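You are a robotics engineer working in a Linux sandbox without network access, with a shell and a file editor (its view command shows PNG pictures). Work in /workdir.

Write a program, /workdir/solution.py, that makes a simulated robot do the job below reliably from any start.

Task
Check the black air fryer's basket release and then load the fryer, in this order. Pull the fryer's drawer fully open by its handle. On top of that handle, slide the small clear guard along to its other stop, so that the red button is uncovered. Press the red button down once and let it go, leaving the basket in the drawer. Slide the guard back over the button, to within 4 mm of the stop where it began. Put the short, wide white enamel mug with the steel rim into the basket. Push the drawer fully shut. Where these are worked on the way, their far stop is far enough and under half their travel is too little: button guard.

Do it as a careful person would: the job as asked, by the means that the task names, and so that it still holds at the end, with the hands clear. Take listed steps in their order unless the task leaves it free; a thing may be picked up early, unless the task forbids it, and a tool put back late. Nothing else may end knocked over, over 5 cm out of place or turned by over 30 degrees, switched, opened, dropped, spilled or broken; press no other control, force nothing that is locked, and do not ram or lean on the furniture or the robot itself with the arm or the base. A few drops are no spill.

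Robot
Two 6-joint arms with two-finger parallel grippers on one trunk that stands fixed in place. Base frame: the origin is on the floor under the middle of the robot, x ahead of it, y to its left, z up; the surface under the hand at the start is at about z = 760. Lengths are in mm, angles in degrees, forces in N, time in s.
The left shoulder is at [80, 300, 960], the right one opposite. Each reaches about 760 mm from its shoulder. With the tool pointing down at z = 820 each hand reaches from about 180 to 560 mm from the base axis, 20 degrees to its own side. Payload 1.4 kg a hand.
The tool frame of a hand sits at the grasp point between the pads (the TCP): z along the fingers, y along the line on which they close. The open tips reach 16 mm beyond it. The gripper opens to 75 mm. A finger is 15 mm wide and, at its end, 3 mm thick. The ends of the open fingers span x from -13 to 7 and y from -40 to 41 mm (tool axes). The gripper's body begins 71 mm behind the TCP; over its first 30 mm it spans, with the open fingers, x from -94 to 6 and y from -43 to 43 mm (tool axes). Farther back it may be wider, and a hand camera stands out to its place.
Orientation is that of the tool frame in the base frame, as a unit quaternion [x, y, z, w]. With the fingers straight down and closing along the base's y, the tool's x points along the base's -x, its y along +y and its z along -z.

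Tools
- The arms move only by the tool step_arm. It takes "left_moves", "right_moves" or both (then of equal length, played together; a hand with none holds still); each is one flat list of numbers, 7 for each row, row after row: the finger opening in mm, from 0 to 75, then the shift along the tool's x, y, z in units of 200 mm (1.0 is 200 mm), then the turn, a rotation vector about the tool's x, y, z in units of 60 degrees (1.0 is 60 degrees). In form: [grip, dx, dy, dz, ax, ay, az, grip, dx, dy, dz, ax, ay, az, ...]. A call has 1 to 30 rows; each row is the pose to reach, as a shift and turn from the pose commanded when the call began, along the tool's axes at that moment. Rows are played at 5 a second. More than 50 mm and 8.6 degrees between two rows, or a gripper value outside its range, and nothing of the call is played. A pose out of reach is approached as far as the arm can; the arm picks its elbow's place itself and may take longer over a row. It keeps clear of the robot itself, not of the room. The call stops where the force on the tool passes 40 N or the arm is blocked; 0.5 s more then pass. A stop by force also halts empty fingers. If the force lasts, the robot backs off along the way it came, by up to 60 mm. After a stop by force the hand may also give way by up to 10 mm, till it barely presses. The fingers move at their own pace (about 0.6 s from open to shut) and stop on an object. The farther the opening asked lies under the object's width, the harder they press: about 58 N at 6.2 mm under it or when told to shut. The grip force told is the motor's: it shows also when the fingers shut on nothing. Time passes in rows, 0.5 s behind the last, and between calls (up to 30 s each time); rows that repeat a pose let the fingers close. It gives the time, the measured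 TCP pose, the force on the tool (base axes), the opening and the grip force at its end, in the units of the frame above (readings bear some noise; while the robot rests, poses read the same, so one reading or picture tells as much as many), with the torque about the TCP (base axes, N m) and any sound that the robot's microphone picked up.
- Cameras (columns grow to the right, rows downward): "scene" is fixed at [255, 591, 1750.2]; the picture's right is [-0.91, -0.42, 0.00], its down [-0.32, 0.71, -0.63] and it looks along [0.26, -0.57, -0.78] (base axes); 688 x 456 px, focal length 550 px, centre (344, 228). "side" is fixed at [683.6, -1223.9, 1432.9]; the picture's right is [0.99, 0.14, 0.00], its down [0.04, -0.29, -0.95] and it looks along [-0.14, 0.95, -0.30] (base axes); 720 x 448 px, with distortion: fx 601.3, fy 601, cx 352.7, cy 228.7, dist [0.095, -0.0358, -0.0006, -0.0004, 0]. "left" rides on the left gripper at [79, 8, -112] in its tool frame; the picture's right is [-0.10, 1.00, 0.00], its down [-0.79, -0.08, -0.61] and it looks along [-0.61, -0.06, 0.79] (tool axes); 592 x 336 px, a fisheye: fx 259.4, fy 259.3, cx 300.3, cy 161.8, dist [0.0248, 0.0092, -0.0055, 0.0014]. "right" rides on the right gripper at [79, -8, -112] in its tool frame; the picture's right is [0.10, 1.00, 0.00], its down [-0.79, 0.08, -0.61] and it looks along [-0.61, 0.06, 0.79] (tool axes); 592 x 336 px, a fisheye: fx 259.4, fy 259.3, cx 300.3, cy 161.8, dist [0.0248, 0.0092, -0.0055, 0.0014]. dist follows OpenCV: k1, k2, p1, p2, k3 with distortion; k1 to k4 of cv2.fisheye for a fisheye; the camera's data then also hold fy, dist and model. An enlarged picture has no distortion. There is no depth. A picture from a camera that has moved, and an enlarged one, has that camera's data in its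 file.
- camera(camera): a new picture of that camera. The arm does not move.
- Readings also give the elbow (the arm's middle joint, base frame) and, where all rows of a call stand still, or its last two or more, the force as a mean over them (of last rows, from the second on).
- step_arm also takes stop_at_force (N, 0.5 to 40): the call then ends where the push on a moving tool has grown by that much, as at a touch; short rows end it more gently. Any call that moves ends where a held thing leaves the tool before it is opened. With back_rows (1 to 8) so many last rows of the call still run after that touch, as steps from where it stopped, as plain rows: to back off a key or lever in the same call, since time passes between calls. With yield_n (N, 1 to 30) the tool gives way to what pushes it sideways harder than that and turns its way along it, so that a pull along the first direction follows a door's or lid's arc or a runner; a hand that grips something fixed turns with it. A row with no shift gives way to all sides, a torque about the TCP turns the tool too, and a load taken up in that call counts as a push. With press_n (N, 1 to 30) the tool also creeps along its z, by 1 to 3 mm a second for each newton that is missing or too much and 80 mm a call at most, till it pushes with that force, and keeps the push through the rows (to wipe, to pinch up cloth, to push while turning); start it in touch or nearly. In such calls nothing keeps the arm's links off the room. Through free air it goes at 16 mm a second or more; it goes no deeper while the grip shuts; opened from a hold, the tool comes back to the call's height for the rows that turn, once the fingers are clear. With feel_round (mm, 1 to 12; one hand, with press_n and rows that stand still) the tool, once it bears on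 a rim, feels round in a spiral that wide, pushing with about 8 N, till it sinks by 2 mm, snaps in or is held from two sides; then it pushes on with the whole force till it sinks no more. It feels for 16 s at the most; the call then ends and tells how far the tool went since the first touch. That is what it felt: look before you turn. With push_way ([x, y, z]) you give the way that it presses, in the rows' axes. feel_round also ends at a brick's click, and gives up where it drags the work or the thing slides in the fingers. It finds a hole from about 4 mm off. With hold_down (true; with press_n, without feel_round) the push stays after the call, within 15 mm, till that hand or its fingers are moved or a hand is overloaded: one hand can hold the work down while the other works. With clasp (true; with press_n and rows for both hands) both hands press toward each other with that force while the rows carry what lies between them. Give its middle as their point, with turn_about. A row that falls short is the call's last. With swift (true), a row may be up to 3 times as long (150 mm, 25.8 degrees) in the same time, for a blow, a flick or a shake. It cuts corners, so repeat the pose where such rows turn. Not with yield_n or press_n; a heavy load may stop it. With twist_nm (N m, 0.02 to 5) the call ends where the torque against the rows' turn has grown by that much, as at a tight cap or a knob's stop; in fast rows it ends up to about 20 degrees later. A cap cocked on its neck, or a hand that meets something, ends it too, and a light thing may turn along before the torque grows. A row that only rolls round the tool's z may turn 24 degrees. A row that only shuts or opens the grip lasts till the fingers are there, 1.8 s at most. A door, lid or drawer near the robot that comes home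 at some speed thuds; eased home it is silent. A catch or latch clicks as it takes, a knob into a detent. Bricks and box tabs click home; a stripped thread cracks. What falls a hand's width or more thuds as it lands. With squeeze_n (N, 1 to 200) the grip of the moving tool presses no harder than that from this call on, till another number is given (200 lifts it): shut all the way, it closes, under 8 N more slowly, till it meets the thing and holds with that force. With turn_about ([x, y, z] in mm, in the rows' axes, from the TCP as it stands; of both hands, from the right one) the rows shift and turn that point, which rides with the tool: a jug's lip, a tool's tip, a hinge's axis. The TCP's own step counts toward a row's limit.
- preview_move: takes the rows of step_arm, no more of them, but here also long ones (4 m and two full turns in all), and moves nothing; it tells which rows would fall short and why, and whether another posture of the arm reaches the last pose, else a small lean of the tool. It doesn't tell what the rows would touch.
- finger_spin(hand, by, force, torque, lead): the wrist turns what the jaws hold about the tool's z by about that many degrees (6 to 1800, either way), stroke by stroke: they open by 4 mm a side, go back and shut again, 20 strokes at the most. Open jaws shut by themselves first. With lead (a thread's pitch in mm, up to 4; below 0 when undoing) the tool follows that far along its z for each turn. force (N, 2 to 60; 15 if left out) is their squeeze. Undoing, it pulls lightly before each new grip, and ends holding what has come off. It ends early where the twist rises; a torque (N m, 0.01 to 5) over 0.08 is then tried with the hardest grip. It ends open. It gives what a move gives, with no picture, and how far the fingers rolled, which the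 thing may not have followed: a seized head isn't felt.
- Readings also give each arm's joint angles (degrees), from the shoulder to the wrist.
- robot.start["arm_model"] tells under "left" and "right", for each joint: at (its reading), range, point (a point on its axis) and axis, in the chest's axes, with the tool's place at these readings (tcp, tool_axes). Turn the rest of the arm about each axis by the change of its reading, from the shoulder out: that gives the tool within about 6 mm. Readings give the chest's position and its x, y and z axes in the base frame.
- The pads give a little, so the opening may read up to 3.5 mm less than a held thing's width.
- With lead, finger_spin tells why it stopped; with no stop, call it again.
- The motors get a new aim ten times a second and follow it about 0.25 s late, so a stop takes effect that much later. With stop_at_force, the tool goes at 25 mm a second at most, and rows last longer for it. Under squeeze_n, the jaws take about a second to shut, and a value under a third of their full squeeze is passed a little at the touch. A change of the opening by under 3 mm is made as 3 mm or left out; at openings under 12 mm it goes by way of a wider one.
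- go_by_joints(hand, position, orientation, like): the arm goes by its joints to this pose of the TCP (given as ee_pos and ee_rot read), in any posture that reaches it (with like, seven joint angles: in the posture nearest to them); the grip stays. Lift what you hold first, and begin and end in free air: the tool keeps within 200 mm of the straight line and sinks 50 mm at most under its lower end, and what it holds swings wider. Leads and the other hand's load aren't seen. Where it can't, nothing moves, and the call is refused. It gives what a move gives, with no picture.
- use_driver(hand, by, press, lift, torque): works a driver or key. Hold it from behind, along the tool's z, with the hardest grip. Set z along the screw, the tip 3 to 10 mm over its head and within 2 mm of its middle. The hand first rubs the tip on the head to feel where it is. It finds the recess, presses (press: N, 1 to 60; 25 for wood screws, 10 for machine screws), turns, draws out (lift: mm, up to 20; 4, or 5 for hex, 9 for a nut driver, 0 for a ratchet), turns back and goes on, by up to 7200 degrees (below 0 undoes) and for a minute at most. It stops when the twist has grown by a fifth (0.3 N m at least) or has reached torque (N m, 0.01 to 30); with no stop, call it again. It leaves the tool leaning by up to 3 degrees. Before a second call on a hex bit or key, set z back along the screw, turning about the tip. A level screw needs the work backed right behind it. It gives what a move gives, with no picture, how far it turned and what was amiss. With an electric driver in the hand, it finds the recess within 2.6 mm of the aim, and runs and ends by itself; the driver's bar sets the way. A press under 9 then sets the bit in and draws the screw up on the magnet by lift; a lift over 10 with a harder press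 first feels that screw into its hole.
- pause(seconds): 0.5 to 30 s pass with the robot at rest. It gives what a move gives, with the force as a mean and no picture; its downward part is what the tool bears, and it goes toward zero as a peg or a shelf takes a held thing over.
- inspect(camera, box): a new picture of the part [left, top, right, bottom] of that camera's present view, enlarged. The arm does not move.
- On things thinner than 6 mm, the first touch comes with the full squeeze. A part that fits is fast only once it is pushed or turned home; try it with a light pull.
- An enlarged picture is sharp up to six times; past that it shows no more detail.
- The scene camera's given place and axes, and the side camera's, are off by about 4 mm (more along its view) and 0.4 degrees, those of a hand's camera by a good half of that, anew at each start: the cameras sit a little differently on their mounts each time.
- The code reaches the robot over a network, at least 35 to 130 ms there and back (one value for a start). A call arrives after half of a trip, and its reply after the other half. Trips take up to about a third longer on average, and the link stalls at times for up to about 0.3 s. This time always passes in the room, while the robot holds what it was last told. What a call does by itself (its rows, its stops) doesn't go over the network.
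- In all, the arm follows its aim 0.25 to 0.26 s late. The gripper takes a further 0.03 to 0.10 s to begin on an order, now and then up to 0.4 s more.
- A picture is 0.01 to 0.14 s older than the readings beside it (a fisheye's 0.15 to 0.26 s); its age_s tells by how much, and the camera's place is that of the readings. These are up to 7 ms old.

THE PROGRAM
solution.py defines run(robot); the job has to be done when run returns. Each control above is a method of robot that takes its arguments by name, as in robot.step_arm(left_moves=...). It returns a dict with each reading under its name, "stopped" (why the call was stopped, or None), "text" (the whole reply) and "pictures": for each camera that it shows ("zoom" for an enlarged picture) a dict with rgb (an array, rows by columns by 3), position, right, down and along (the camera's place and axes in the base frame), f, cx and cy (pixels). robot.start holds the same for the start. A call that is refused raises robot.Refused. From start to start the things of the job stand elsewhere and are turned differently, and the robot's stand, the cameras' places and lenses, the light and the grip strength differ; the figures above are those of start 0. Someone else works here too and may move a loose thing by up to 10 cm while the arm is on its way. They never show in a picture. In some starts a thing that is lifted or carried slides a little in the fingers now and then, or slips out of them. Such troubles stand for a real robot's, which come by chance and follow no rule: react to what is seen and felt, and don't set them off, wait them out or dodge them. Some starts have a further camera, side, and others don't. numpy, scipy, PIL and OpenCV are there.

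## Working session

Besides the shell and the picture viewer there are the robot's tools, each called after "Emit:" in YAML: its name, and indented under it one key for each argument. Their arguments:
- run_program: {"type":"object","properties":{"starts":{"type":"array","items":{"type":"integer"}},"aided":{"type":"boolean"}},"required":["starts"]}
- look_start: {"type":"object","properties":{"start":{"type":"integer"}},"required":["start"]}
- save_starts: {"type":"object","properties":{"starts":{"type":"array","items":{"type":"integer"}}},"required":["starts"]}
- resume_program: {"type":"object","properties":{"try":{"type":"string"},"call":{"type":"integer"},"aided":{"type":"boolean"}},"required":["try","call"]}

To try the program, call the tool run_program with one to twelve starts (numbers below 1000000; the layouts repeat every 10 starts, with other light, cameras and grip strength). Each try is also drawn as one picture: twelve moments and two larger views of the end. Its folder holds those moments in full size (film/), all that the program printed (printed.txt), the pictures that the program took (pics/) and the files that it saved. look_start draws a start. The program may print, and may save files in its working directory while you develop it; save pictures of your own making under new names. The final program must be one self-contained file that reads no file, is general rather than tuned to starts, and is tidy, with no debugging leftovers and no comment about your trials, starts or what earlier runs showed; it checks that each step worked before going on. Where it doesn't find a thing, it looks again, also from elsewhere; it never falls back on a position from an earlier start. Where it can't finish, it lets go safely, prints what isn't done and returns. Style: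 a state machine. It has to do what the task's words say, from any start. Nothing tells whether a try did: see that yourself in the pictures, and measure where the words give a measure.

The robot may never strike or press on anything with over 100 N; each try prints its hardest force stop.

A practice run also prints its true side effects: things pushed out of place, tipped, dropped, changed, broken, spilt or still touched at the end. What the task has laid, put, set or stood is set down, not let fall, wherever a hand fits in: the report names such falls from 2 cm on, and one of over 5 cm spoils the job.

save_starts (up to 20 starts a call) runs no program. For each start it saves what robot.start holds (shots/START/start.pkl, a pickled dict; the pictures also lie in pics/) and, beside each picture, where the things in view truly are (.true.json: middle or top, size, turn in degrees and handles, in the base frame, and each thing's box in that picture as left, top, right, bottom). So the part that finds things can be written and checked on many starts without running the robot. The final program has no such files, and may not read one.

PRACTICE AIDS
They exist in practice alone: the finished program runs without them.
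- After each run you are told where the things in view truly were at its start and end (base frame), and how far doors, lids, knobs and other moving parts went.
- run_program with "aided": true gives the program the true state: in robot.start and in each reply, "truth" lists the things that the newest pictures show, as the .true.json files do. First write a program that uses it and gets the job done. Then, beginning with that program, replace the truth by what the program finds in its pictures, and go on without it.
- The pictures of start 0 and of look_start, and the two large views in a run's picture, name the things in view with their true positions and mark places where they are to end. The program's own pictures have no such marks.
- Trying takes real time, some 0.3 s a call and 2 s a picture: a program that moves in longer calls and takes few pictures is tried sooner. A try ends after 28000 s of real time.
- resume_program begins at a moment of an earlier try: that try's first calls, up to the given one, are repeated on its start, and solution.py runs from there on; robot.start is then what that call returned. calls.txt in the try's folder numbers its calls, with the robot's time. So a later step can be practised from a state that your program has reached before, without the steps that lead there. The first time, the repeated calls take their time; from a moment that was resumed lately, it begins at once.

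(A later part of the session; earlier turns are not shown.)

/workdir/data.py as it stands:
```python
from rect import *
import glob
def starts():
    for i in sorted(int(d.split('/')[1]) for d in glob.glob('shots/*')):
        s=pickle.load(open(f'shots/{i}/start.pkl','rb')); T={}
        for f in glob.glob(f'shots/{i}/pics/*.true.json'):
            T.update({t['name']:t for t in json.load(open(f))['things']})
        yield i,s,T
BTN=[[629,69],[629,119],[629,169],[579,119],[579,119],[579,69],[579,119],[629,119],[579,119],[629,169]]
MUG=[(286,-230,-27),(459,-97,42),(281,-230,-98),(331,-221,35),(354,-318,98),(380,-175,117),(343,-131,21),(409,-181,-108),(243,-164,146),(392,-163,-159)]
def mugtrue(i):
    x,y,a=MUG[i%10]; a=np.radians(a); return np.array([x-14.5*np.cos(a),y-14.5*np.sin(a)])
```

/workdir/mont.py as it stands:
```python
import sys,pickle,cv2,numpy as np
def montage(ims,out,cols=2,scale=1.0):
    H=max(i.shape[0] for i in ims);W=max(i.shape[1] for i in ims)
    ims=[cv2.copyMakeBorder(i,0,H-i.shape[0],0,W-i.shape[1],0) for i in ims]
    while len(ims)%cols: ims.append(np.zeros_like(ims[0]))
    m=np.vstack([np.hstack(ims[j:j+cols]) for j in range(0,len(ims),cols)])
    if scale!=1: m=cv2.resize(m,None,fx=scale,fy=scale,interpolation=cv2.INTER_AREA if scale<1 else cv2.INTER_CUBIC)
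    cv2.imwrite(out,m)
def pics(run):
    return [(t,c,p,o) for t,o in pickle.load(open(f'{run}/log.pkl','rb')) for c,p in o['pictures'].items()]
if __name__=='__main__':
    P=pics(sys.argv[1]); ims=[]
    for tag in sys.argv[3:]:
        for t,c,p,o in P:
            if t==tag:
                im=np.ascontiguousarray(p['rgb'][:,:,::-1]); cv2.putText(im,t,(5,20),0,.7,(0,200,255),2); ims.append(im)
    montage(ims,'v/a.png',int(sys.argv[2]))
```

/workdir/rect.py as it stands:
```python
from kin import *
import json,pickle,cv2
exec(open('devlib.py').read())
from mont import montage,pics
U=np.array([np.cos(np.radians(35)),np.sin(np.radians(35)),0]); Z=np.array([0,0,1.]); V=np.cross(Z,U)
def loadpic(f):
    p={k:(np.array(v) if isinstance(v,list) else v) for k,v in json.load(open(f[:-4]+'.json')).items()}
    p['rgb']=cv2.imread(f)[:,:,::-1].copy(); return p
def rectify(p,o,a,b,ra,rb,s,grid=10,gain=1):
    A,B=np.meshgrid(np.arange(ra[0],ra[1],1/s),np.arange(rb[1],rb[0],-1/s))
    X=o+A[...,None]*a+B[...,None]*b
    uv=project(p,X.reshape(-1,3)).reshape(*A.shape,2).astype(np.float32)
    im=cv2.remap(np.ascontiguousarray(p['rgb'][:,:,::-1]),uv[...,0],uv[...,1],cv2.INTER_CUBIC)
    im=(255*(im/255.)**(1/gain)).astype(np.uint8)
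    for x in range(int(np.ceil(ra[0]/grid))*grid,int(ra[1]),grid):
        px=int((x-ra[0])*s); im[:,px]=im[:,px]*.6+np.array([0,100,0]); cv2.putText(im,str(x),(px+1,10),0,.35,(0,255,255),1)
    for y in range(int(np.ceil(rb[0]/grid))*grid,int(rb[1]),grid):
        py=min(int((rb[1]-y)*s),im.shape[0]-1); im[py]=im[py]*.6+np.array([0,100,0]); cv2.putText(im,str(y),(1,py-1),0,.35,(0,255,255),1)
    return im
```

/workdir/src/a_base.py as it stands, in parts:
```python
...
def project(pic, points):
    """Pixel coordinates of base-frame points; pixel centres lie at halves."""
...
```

View /workdir/v/a.png

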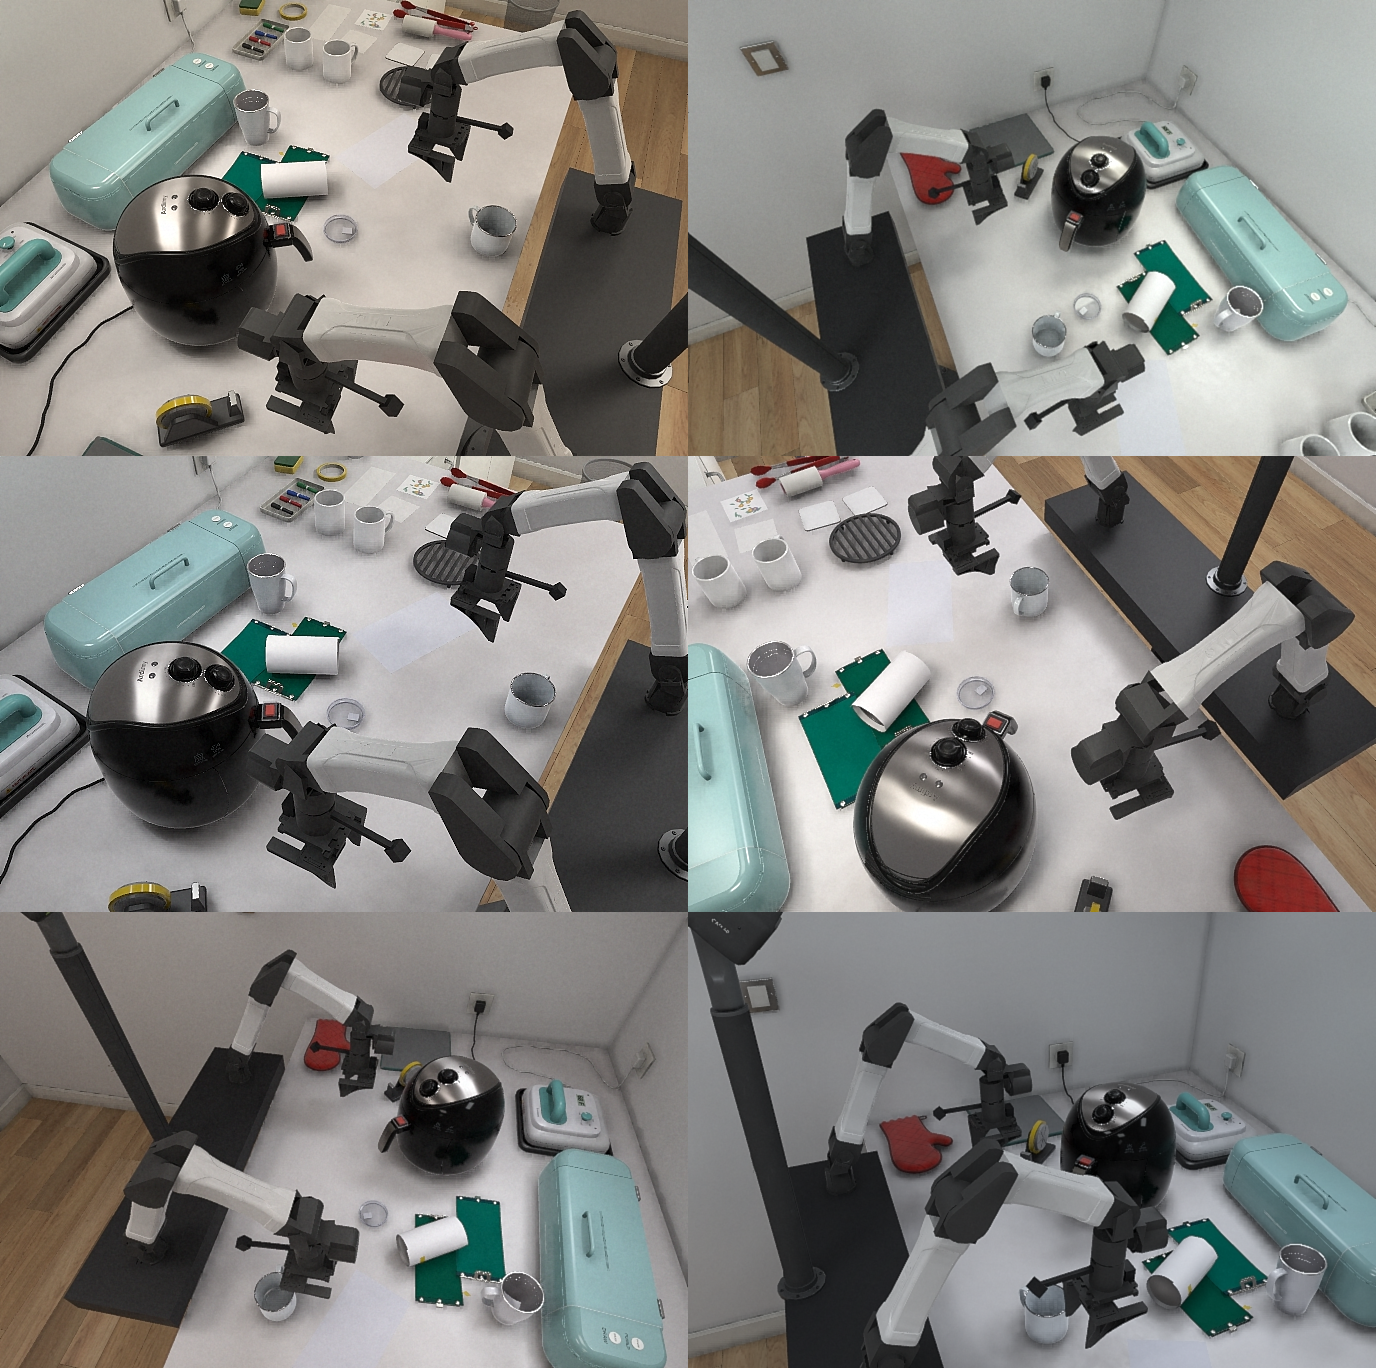

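```bash
cd /workdir && python3 mont.py runs/006_start2 3 tipsz v2z v3z shut0z g3z pinchz slidz open0z prez && python3 -c "
import cv2;im=cv2.imread('v/a.png');cv2.imwrite('v/a.png',cv2.resize(im,None,fx=.75,fy=.75,interpolation=cv2.INTER_AREA))"; cat runs/006_start2/out.txt | head -70
```

```text
up [ 399.  -298.8  973.1] e [ 1.2  0.1 -1.6] F [ 1.3  0.4 -0.3] w 75.0 
v2 [522.   91.8 973.1] e [-0.5 -2.6  3.1] F [-9.5 -9.1 -3.7] w 75.0 
       [0.0, 0.0, -0.0, None] [629.0, 169.0, 950.0]
      seen [ 4.6  2.9 15.1]
v3 [547.7 113.9 910.7] e [ 0.6  2.3 10.7] F [1.2 0.3 3.4] w 75.0 
at [592.5 147.6 900.1] e [-2.1  2.7  7.1] F [-7.  -6.2  0. ] w 75.0 
shut [592.3 149.2 899.9] e [-2.3  4.3  6.9] F [-0.4  0.7  1.6] w 35.2 
crack [592.5 149.2 900.2] e [2.  7.2 7.2] F [7.5 6.1 1.2] w 35.2 
crack [592.2 148.8 900.5] e [5.8 9.6 7.5] F [13.5 12.3  0. ] w 35.2 
crack [591.3 148.7 900.3] e [ 9.  12.4  7.3] F [12.9 12.1  0. ] w 35.2 
crack [584.8 143.9 900.2] e [ 6.6 10.5  7.2] F [8.8 8.2 0.2] w 35.2 
pull [399.3  14.1 897. ] e [ 7.9 11.4  4. ] F [12.3 10.3 -0.2] w 35.2 
relax [400.8  13.5 896.3] e [1.2 5.1 3.3] F [-2.  -2.6  0.8] w 35.2 
open [399.6  10.8 893.4] e [-0.   2.4  0.4] F [-0.2 -0.8 -1.3] w 60.3 
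back [359.6 -19.9 889.9] e [ 0.9  0.4 -3.1] F [ 4.7  3.5 -2.2] w 60.3 
g1 [377.1  -5.6 996.3] e [-2.1  0.3  1.3] F [-7.1 -5.5 -3.5] w 60.3 
g2 [ 428.7   31.4 1004.9] e [-2.3  1.   3.5] F [-5.8 -4.5 -2.9] w 52.2 
       [235.0, 0.0, -0.0, -0.0] [437.0, 33.0, 950.0]
      seen [-0.7 -0.9 11.6]
g3s0 [434.6  31.2 983.7] e [-1.2  1.3  6.3] F [-0.1  1.9  1.8] w 52.2 
g3s1 [433.6  30.4 977.6] e [-1.   0.8  2.9] F [-1.   0.8  1.2] w 52.2 
g3s2 [433.3  30.7 978.7] e [-1.1  0.6  0.6] F [-4.5 -2.6 -2.4] w 52.2 
g3s3 [434.   30.7 980.9] e [-0.5  0.4  0.5] F [-3.9 -3.2 -2.2] w 52.2 
       [235.0, 0.0, -0.0, -0.0] [437.0, 33.0, 950.0]
      seen [-3.7  0.1 11.8]
pinch [433.2  30.9 982.1] e [-1.3  0.6  1.7] F [-0.8 -0.5  1. ] w 0.0 
       [235.0, 0.0, -0.0, -0.0] [437.0, 33.0, 950.0]
      seen [-4.   0.3 11.8]
sl [413.5  17.3 981.5] e [5.2 5.4 1.1] F [5.1 4.6 2.6] w 0.0 
       [235.0, 21.9, -0.0, -0.0] [437.0, 33.0, 950.0]
      seen [174.9  -2.3 -74.7]
rel [413.1  16.7 982. ] e [-0.1  1.3  1.6] F [-5.1 -4.1 -3.1] w 0.0 
op [413.4  16.6 982.3] e [0.2 1.2 1.9] F [0.3 0.  0. ] w 49.9 
up [ 430.    28.3 1014.3] e [-1.3  0.3  1.9] F [-9.3 -8.1 -5.9] w 49.9 
       [235.0, 22.0, -0.0, -0.0] [437.0, 33.0, 950.0]
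      seen [ 3.6 -1.3 10. ]
cl [ 430.7   29.  1014.4] e [-0.6  1.   2. ] F [-2.3 -1.9 -1.1] w 0.0 
ps0 [437.3  34.1 992.2] e [-2.1  0.9  6.9] F [1.  1.6 0.7] w 0.0 
ps1 [439.1  34.3 987.8] e [-1.9  0.9  7.3] F [-1.1  0.1  1.2] w 0.0 
       [235.0, 22.0, -0.0, -0.0] [437.0, 33.0, 950.0]
      seen [4.5 0.2 8.3]
press [439.3  34.7 985. ] e [-1.7  1.3  7. ] F [-0.9  0.3  2.2] w 0.0 
       [235.0, 22.0, -0.0, -0.0] [437.0, 33.0, 950.0]
press [439.4  34.7 980.3] e [-1.6  1.3  4.8] F [-3.3 -2.8 -1.1] w 0.0 
       [235.0, 22.0, -0.0, -0.0] [437.0, 33.0, 950.0]
press [441.   34.5 979.1] e [0.  1.1 6.1] F [0.4 1.4 1.5] w 0.0 
       [235.0, 22.0, -0.0, -0.0] [437.0, 33.0, 950.0]
press [441.   34.5 977. ] e [0.  1.1 6.5] F [1.  2.4 3.1] w 0.0 
       [235.0, 22.0, 0.5, 1.2] [437.0, 33.0, 950.0]
press [441.1  34.5 975.4] e [0.1 1.1 7.4] F [1.7 3.  4.4] w 0.0 
       [235.0, 22.0, 1.8, 4.6] [437.0, 33.0, 948.0]
press [440.5  34.5 972.1] e [-0.5  1.1  6.6] F [1.7 3.6 3.4] w 0.0 
       [235.0, 22.0, 1.6, 4.1] [435.0, 32.0, 945.0]
press [439.7  33.8 967. ] e [-1.3  0.4  4. ] F [2.5 2.5 4. ] w 0.0 
       [235.0, 22.0, 1.0, 2.5] [432.0, 30.0, 940.0]
press [441.3  35.2 966.1] e [0.3 1.8 5.6] F [3.5 3.1 3.2] w 0.0 
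       [235.0, 22.0, 0.2, 0.4] [433.0, 31.0, 943.0]
press [443.1  37.1 962.7] e [2.1 3.7 4.7] F [3.3 3.4 3.5] w 0.0 
       [235.0, 22.0, -0.0, -0.0] [432.0, 30.0, 941.0]
lift [ 439.9   34.3 1007. ] e [-1.1  0.9  4. ] F [-8.6 -8.5 -5.7] w 0.0 
       [234.9, 22.0, -0.0, -0.0] [437.0, 34.0, 950.0]
      seen [ 3.  -0.6  9.7]
 [ 440.1   34.1 1007.3] e [-0.9  0.7  4.3] F [ 1.  -1.2  0.9] w 52.0 
g4s0 [420.5  19.6 969.4] e [ 1.3 -0.4 -5.3] F [4.8 3.4 1.4] w 52.0 
g4s1 [417.1  20.3 974.2] e [  0.1  -0.7 -10.2] F [ 0.2 -0.8 -2.2] w 52.0 
g4s2 [419.   21.4 983.4] e [ 0.9 -0.  -5.9] F [-0.2 -0.6 -2.7] w 52.0 
g4s3 [418.7  21.4 981.3] e [ 1.3  0.7 -3.6] F [4.  3.5 2.1] w 52.0 
g4s4 [417.6  20.2 977. ] e [ 0.6  0.2 -5.7] F [4.2 4.3 1.9] w 52.0 
       [234.9, 22.0, -0.0, -0.0] [437.0, 34.0, 950.0]
      seen [6.9 2.3 8.2]
```

View /workdir/v/a.png

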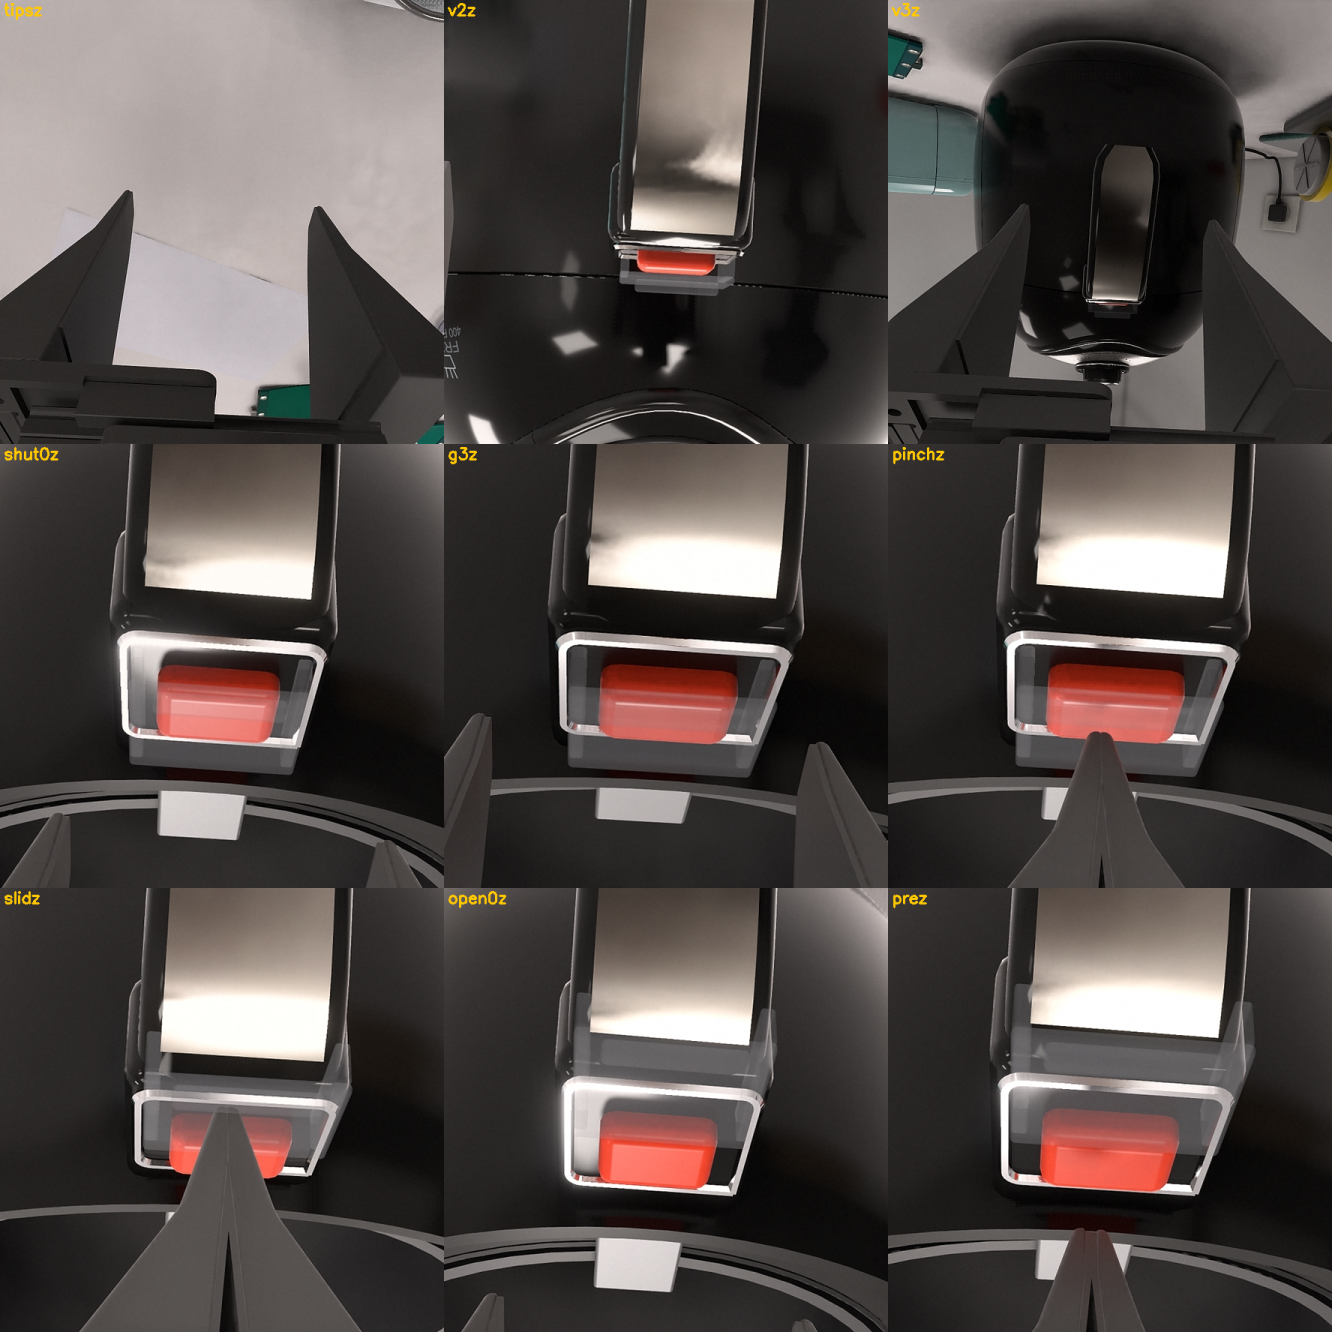

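```bash
cd /workdir && python3 - <<'E'
from data import *
np.set_printoptions(precision=2,suppress=True,linewidth=200)
acc={'left':[], 'right':[]}
for i,s,T in starts():
    if i==0:
        print({k:(v if k!='rgb' else v.shape) for k,v in s['pictures']['right'].items()}); print(s['arm_model']['left']); print([k for k in s])
    if i<4 or i==40:
        for h in acc:
            p=s['pictures'][h]; R=Rot.from_quat(s[h+'_ee_rot']).as_matrix()
            print(i,h,(p['position']-s[h+'_ee_pos'])@R,p['along']@R,p['f'],p['cx'],p['cy'],p['rgb'].shape,s[h+'_width'])
    if i<12: acc['right'].append(np.ascontiguousarray(s['pictures']['right']['rgb'][:,:,::-1]))
montage(acc['right'],'v/a.png',3,0.8)
E
```

```text
{'position': array([ 318.7, -307.6,  996.6]), 'right': array([-0.1 ,  1.  ,  0.01]), 'down': array([0.78, 0.07, 0.62]), 'along': array([ 0.61,  0.07, -0.79]), 'f': 259.4, 'cx': 300.3, 'cy': 161.8, 'fy': 259.3, 'dist': array([ 0.02,  0.01, -0.01,  0.  ]), 'model': 'fisheye', 'age_s': 0.26, 'rgb': (336, 592, 3)}
{'at': [-0.25, 26.68, 0.0, 93.17, 59.86, 89.54, -0.33], 'range': [[-148.0, 173.0], [-88.0, 118.0], [0.0, 0.0], [2.0, 175.0], [-88.0, 88.0], [2.0, 178.0], [-118.0, 118.0]], 'point': [[60.0, 300.0, -40.9], [80.0, 300.1, 0.0], [80.0, 300.1, 0.0], [198.5, 300.6, 235.9], [440.9, 301.6, 166.0], [480.8, 301.8, 92.2], [441.4, 301.4, 56.7]], 'axis': [[0.0, 0.0, -1.0], [-0.0043, 1.0, 0.0], [0.0, 0.0, 0.0], [-0.0043, 1.0, 0.0], [-0.0043, 1.0, 0.0], [1.0, 0.0043, 0.0052], [-0.0052, 0.008, 1.0]], 'slides': [False, False, False, False, False, False, False], 'tcp': [398.1, 300.4, -74.5], 'tool_axes': [[-1.0, 0.0015, -0.0052], [0.0015, 1.0, -0.008], [0.0052, -0.008, -1.0]]}
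['stopped', 'text', 'clock', 'left_ee_pos', 'left_ee_rot', 'left_ft_force', 'left_torque', 'left_width', 'left_gripper_force', 'left_joint angles', 'left_elbow', 'right_ee_pos', 'right_ee_rot', 'right_ft_force', 'right_torque', 'right_width', 'right_gripper_force', 'right_joint angles', 'right_elbow', 'chest position', 'chest axes', 'pictures', 'arm_model']
0 left [  78.75    8.65 -111.35] [-0.61 -0.06  0.79] 259.4 300.3 161.8 (336, 592, 3) 75.1
0 right [  78.76   -6.54 -112.67] [-0.61  0.06  0.79] 259.4 300.3 161.8 (336, 592, 3) 75.1
1 left [  78.24    8.13 -111.88] [-0.61 -0.06  0.79] 259.4 300.3 161.8 (336, 592, 3) 74.9
1 right [  78.44   -7.4  -112.41] [-0.61  0.06  0.79] 259.4 300.3 161.8 (336, 592, 3) 74.9
2 left [  78.57    7.48 -111.8 ] [-0.61 -0.06  0.79] 259.4 300.3 161.8 (336, 592, 3) 75.0
2 right [  78.44   -8.05 -111.97] [-0.61  0.06  0.79] 259.4 300.3 161.8 (336, 592, 3) 75.0
3 left [  79.45    6.2  -111.53] [-0.61 -0.06  0.79] 259.4 300.3 161.8 (336, 592, 3) 74.9
3 right [  79.46   -9.29 -112.32] [-0.61  0.06  0.79] 259.4 300.3 161.8 (336, 592, 3) 74.9
40 left [  80.05    8.25 -111.65] [-0.61 -0.06  0.79] 259.4 300.3 161.8 (336, 592, 3) 75.0
40 right [  80.35   -7.47 -112.08] [-0.61  0.06  0.79] 259.4 300.3 161.8 (336, 592, 3) 75.0
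```

View /workdir/v/a.png

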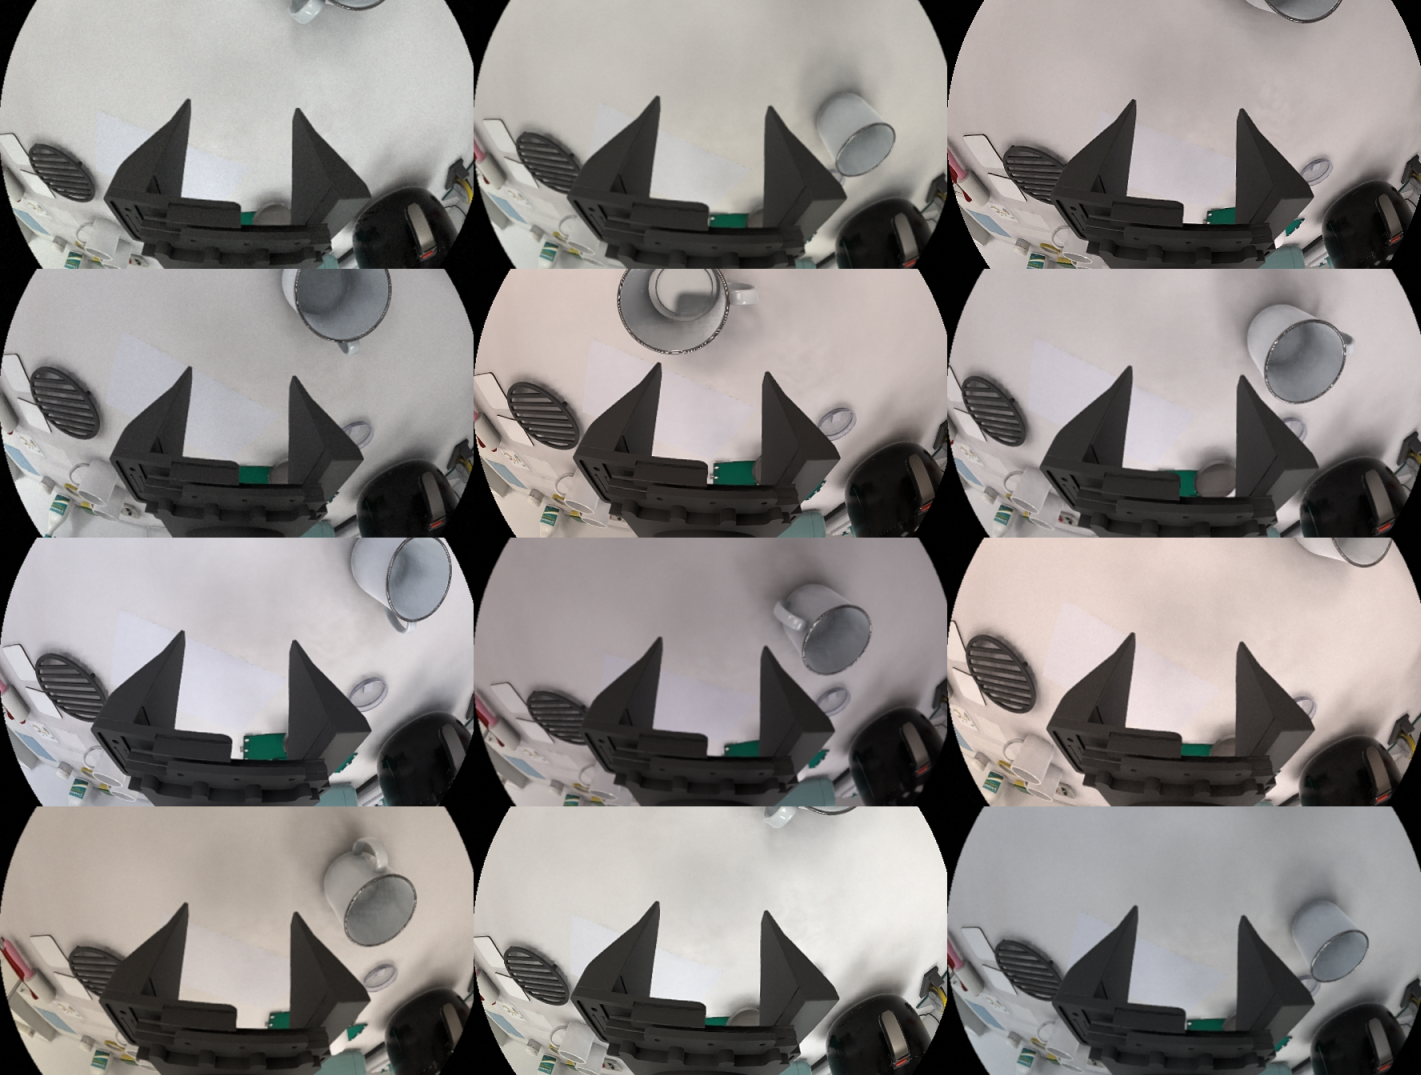

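```bash
cd /workdir && cat > t_tips.py <<'E'
from data import *
from scipy.ndimage import map_coordinates
np.set_printoptions(precision=2,suppress=True,linewidth=200)
for h in ('right','left'):
    A=[];ims=[]
    for i,s,T in starts():
        p=s['pictures'][h]; R=Rot.from_quat(s[h+'_ee_rot']).as_matrix()
        g=p['rgb'].astype(np.float32).mean(2); row=[]
        for sg in(-1,1):
            c=project(p,s[h+'_ee_pos']+R@[5,sg*38.5,16])[0]
            x0,y0=(232,125) if sg<0 else (372,135)
            if h=='left': x0,y0=(228,135) if sg<0 else (366,125)
            w=g[y0-15:y0+15,x0-22:x0+22]; bg=np.median(w[:4]); fg=np.percentile(w,3)
            a=np.clip((bg-w)/(bg-fg),0,1); a[a<.15]=0
            row+=[(a*np.arange(44)).sum()/a.sum()+x0-22,(a*np.arange(30)[:,None]).sum()/a.sum()+y0-15,*c]
        A.append(row+[*((p['position']-s[h+'_ee_pos'])@R),p['f'],p['cx'],p['cy']])
    A=np.array(A); print(h,np.median(A,0)); print(np.std(A,0)); print(A[:8])
E
python3 t_tips.py
```

```text
right [ 228.88  132.35  234.57  122.66  369.88  143.1   366.07  133.72   79.29   -7.76 -112.4   259.4   300.3   161.8 ]
[3.38 1.05 1.51 1.5  2.95 0.88 1.47 1.44 0.98 0.91 0.2  0.   0.   0.  ]
[[ 231.63  132.87  232.66  121.44  373.57  143.55  364.43  132.38   78.76   -6.54 -112.67  259.4   300.3   161.8 ]
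 [ 224.94  131.65  234.08  121.33  372.83  142.57  366.08  132.75   78.44   -7.4  -112.41  259.4   300.3   161.8 ]
 [ 229.42  133.16  234.65  121.37  369.73  143.74  366.94  132.48   78.44   -8.05 -111.97  259.4   300.3   161.8 ]
 [ 232.98  132.33  237.    123.14  369.64  143.11  368.42  134.36   79.46   -9.29 -112.32  259.4   300.3   161.8 ]
 [ 225.79  130.55  236.27  127.38  369.88  141.15  367.14  138.42   81.98   -9.18 -111.46  259.4   300.3   161.8 ]
 [ 223.63  132.11  236.15  124.51  370.76  142.73  367.39  135.74   80.16   -8.65 -112.2   259.4   300.3   161.8 ]
 [ 222.15  129.99  232.72  122.32  371.13  140.99  364.33  133.53   79.24   -6.58 -112.52  259.4   300.3   161.8 ]
 [ 229.28  133.16  236.29  122.7   366.59  143.62  367.87  134.01   79.3    -8.97 -112.25  259.4   300.3   161.8 ]]
left [ 230.7   143.11  234.26  134.74  370.57  132.39  366.41  123.51   79.43    7.74 -111.46  259.4   300.3   161.8 ]
[2.69 0.81 1.3  1.24 3.11 0.9  1.33 1.3  0.83 0.78 0.19 0.   0.   0.  ]
[[ 232.03  142.23  232.54  134.    377.15  131.37  365.06  122.79   78.75    8.65 -111.35  259.4   300.3   161.8 ]
 [ 229.22  143.92  233.87  133.    365.73  133.37  366.27  121.64   78.24    8.13 -111.88  259.4   300.3   161.8 ]
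 [ 228.41  143.    234.88  133.5   371.21  132.14  367.24  122.01   78.57    7.48 -111.8   259.4   300.3   161.8 ]
 [ 229.72  144.24  236.4   134.8   365.2   133.92  368.66  123.67   79.45    6.2  -111.53  259.4   300.3   161.8 ]
 [ 232.15  142.48  235.43  135.75  376.82  131.55  367.02  124.63   80.43    7.23 -111.72  259.4   300.3   161.8 ]
 [ 229.63  142.89  236.36  136.27  370.49  132.46  368.32  124.9    80.26    6.79 -111.34  259.4   300.3   161.8 ]
 [ 229.45  143.01  232.86  134.66  370.02  132.28  365.14  123.39   79.37    8.63 -111.31  259.4   300.3   161.8 ]
 [ 231.9   144.48  235.72  134.72  370.47  134.04  367.97  123.63   79.44    6.9  -111.49  259.4   300.3   161.8 ]]
```

```bash
cd /workdir && cat > t_tips.py <<'E'
from data import *
np.set_printoptions(precision=3,suppress=True,linewidth=200)
for r in ('006_start2','006_start5'):
    L=pickle.load(open(f'runs/{r}/log.pkl','rb')); last=None
    for t,o in L:
        if 'right_ee_pos' in o: last=o
        if 'right' in o['pictures']:
            p=o['pictures']['right']; R=Rot.from_quat(last['right_ee_rot']).as_matrix()
            print(r,t,(p['position']-last['right_ee_pos'])@R,p['along']@R,p['right']@R)
A=[]
for i,s,T in starts():
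    p=s['pictures']['right']; g=p['rgb'].astype(np.float32).mean(2); row=[]
    for x0,y0 in((235,124),(367,135)):
        w=cv2.resize(g[y0-15:y0+15,x0-15:x0+15],None,fx=8,fy=8,interpolation=cv2.INTER_CUBIC); bg=np.median(w[:24]); fg=np.percentile(w,3)
        m=w<(bg+fg)/2; ys=np.where(m[:,60:180].any(1))[0]; y=ys[0]; row+=[np.where(m[y+16])[0].mean()/8+x0-15,y/8+y0-15]
    R=Rot.from_quat(s['right_ee_rot']).as_matrix()
    A.append(row+list(project(p,s['right_ee_pos']+np.array([[5,-38.5,16],[5,38.5,16]])@R.T).ravel()))
A=np.array(A); print(np.median(A,0),1.48*np.median(np.abs(A-np.median(A,0)),0)); print(np.corrcoef(A[:,1],A[:,5])[0,1],np.corrcoef(A[:,2],A[:,6])[0,1]); print(A[:10])
E
python3 t_tips.py
```

```text
006_start2 start [  78.444   -8.048 -111.974] [-0.61  0.06  0.79] [ 0.097  0.995 -0.001]
006_start2 tips [  78.443   -7.948 -111.974] [-0.611  0.06   0.79 ] [ 0.097  0.995 -0.001]
006_start2 v2 [  78.784   -8.145 -111.946] [-0.611  0.058  0.789] [0.096 0.995 0.001]
006_start2 v3 [  78.666   -9.474 -111.713] [-0.61   0.056  0.79 ] [0.096 0.995 0.003]
006_start2 shut0 [  78.915   -8.705 -112.081] [-0.61   0.059  0.79 ] [0.097 0.995 0.   ]
006_start2 g3 [  78.815   -8.423 -112.04 ] [-0.61   0.059  0.79 ] [0.097 0.995 0.   ]
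006_start2 pinch [  79.02    -8.681 -112.031] [-0.61   0.059  0.79 ] [0.096 0.995 0.001]
006_start2 slid [  78.902   -8.814 -112.157] [-0.609  0.059  0.791] [ 0.096  0.995 -0.   ]
006_start2 open0 [  78.786   -8.486 -111.632] [-0.61   0.059  0.79 ] [0.097 0.995 0.001]
006_start2 pre [  79.036   -8.637 -112.214] [-0.61   0.058  0.79 ] [0.097 0.995 0.001]
006_start2 lift [  78.941   -9.448 -111.81 ] [-0.61  0.06  0.79] [ 0.097  0.995 -0.001]
006_start2 g4 [  78.657   -8.582 -112.185] [-0.61   0.059  0.79 ] [0.097 0.995 0.   ]
006_start2 pinch2 [  79.227   -8.537 -112.07 ] [-0.611  0.059  0.789] [ 0.096  0.995 -0.001]
006_start2 shut1 [  79.089   -9.095 -112.079] [-0.611  0.059  0.79 ] [ 0.097  0.995 -0.   ]
006_start5 start [  80.161   -8.645 -112.2  ] [-0.608  0.059  0.792] [0.098 0.995 0.001]
006_start5 tips [  80.16    -8.545 -112.199] [-0.608  0.059  0.791] [0.098 0.995 0.001]
006_start5 v2 [  80.162   -8.11  -112.738] [-0.609  0.058  0.791] [0.097 0.995 0.001]
006_start5 v3 [  79.64    -7.924 -113.252] [-0.609  0.058  0.791] [0.097 0.995 0.001]
006_start5 shut0 [  80.406   -8.344 -112.841] [-0.61   0.059  0.791] [0.097 0.995 0.001]
006_start5 g3 [  80.09    -8.03  -113.069] [-0.608  0.058  0.792] [0.096 0.995 0.002]
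006_start5 pinch [  79.813   -8.377 -112.75 ] [-0.609  0.059  0.791] [0.098 0.995 0.   ]
006_start5 slid [  80.268   -7.996 -112.927] [-0.609  0.059  0.791] [0.096 0.995 0.   ]
006_start5 open0 [  80.2     -8.204 -113.003] [-0.609  0.059  0.791] [ 0.095  0.995 -0.   ]
006_start5 pre [  80.438   -8.369 -112.999] [-0.609  0.06   0.791] [ 0.097  0.995 -0.   ]
006_start5 lift [  80.192   -8.744 -112.863] [-0.608  0.059  0.791] [ 0.097  0.995 -0.   ]
006_start5 g4 [  80.181   -7.633 -112.77 ] [-0.609  0.057  0.791] [0.096 0.995 0.002]
006_start5 pinch2 [  80.398   -8.186 -112.822] [-0.609  0.059  0.791] [0.096 0.995 0.   ]
006_start5 shut1 [  80.24    -8.065 -113.429] [-0.607  0.058  0.793] [0.095 0.995 0.001]
[    nan 121.688 368.219 133.688 234.569 122.662 366.073 133.717] [  nan 3.33  2.729 2.498 2.11  1.936 1.992 1.719]
-0.20227643350718597 -0.1836294817292315
[[235.25  123.375 372.375 135.    232.664 121.437 364.435 132.379]
 [229.625 119.625 371.125 132.25  234.078 121.331 366.083 132.747]
 [232.812 123.875 368.562 135.375 234.651 121.369 366.943 132.479]
 [237.125 121.625 368.188 133.625 237.    123.138 368.416 134.359]
 [231.375 116.75  367.438 128.375 236.269 127.381 367.143 138.416]
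 [227.875 121.    369.188 132.5   236.15  124.509 367.387 135.738]
 [227.688 115.75  368.5   127.875 232.717 122.317 364.331 133.534]
 [232.562 124.    365.375 135.375 236.29  122.703 367.869 134.006]
 [231.562 118.375 368.25  130.    235.058 124.931 365.744 136.014]
 [232.    120.25  370.188 131.625 233.741 120.673 365.974 131.899]]/workdir/t_tips.py:15: RuntimeWarning: Mean of empty slice.
  m=w<(bg+fg)/2; ys=np.where(m[:,60:180].any(1))[0]; y=ys[0]; row+=[np.where(m[y+16])[0].mean()/8+x0-15,y/8+y0-15]
numpy/_core/_methods.py:144: RuntimeWarning: invalid value encountered in scalar divide
  ret = ret.dtype.type(ret / rcount)
```

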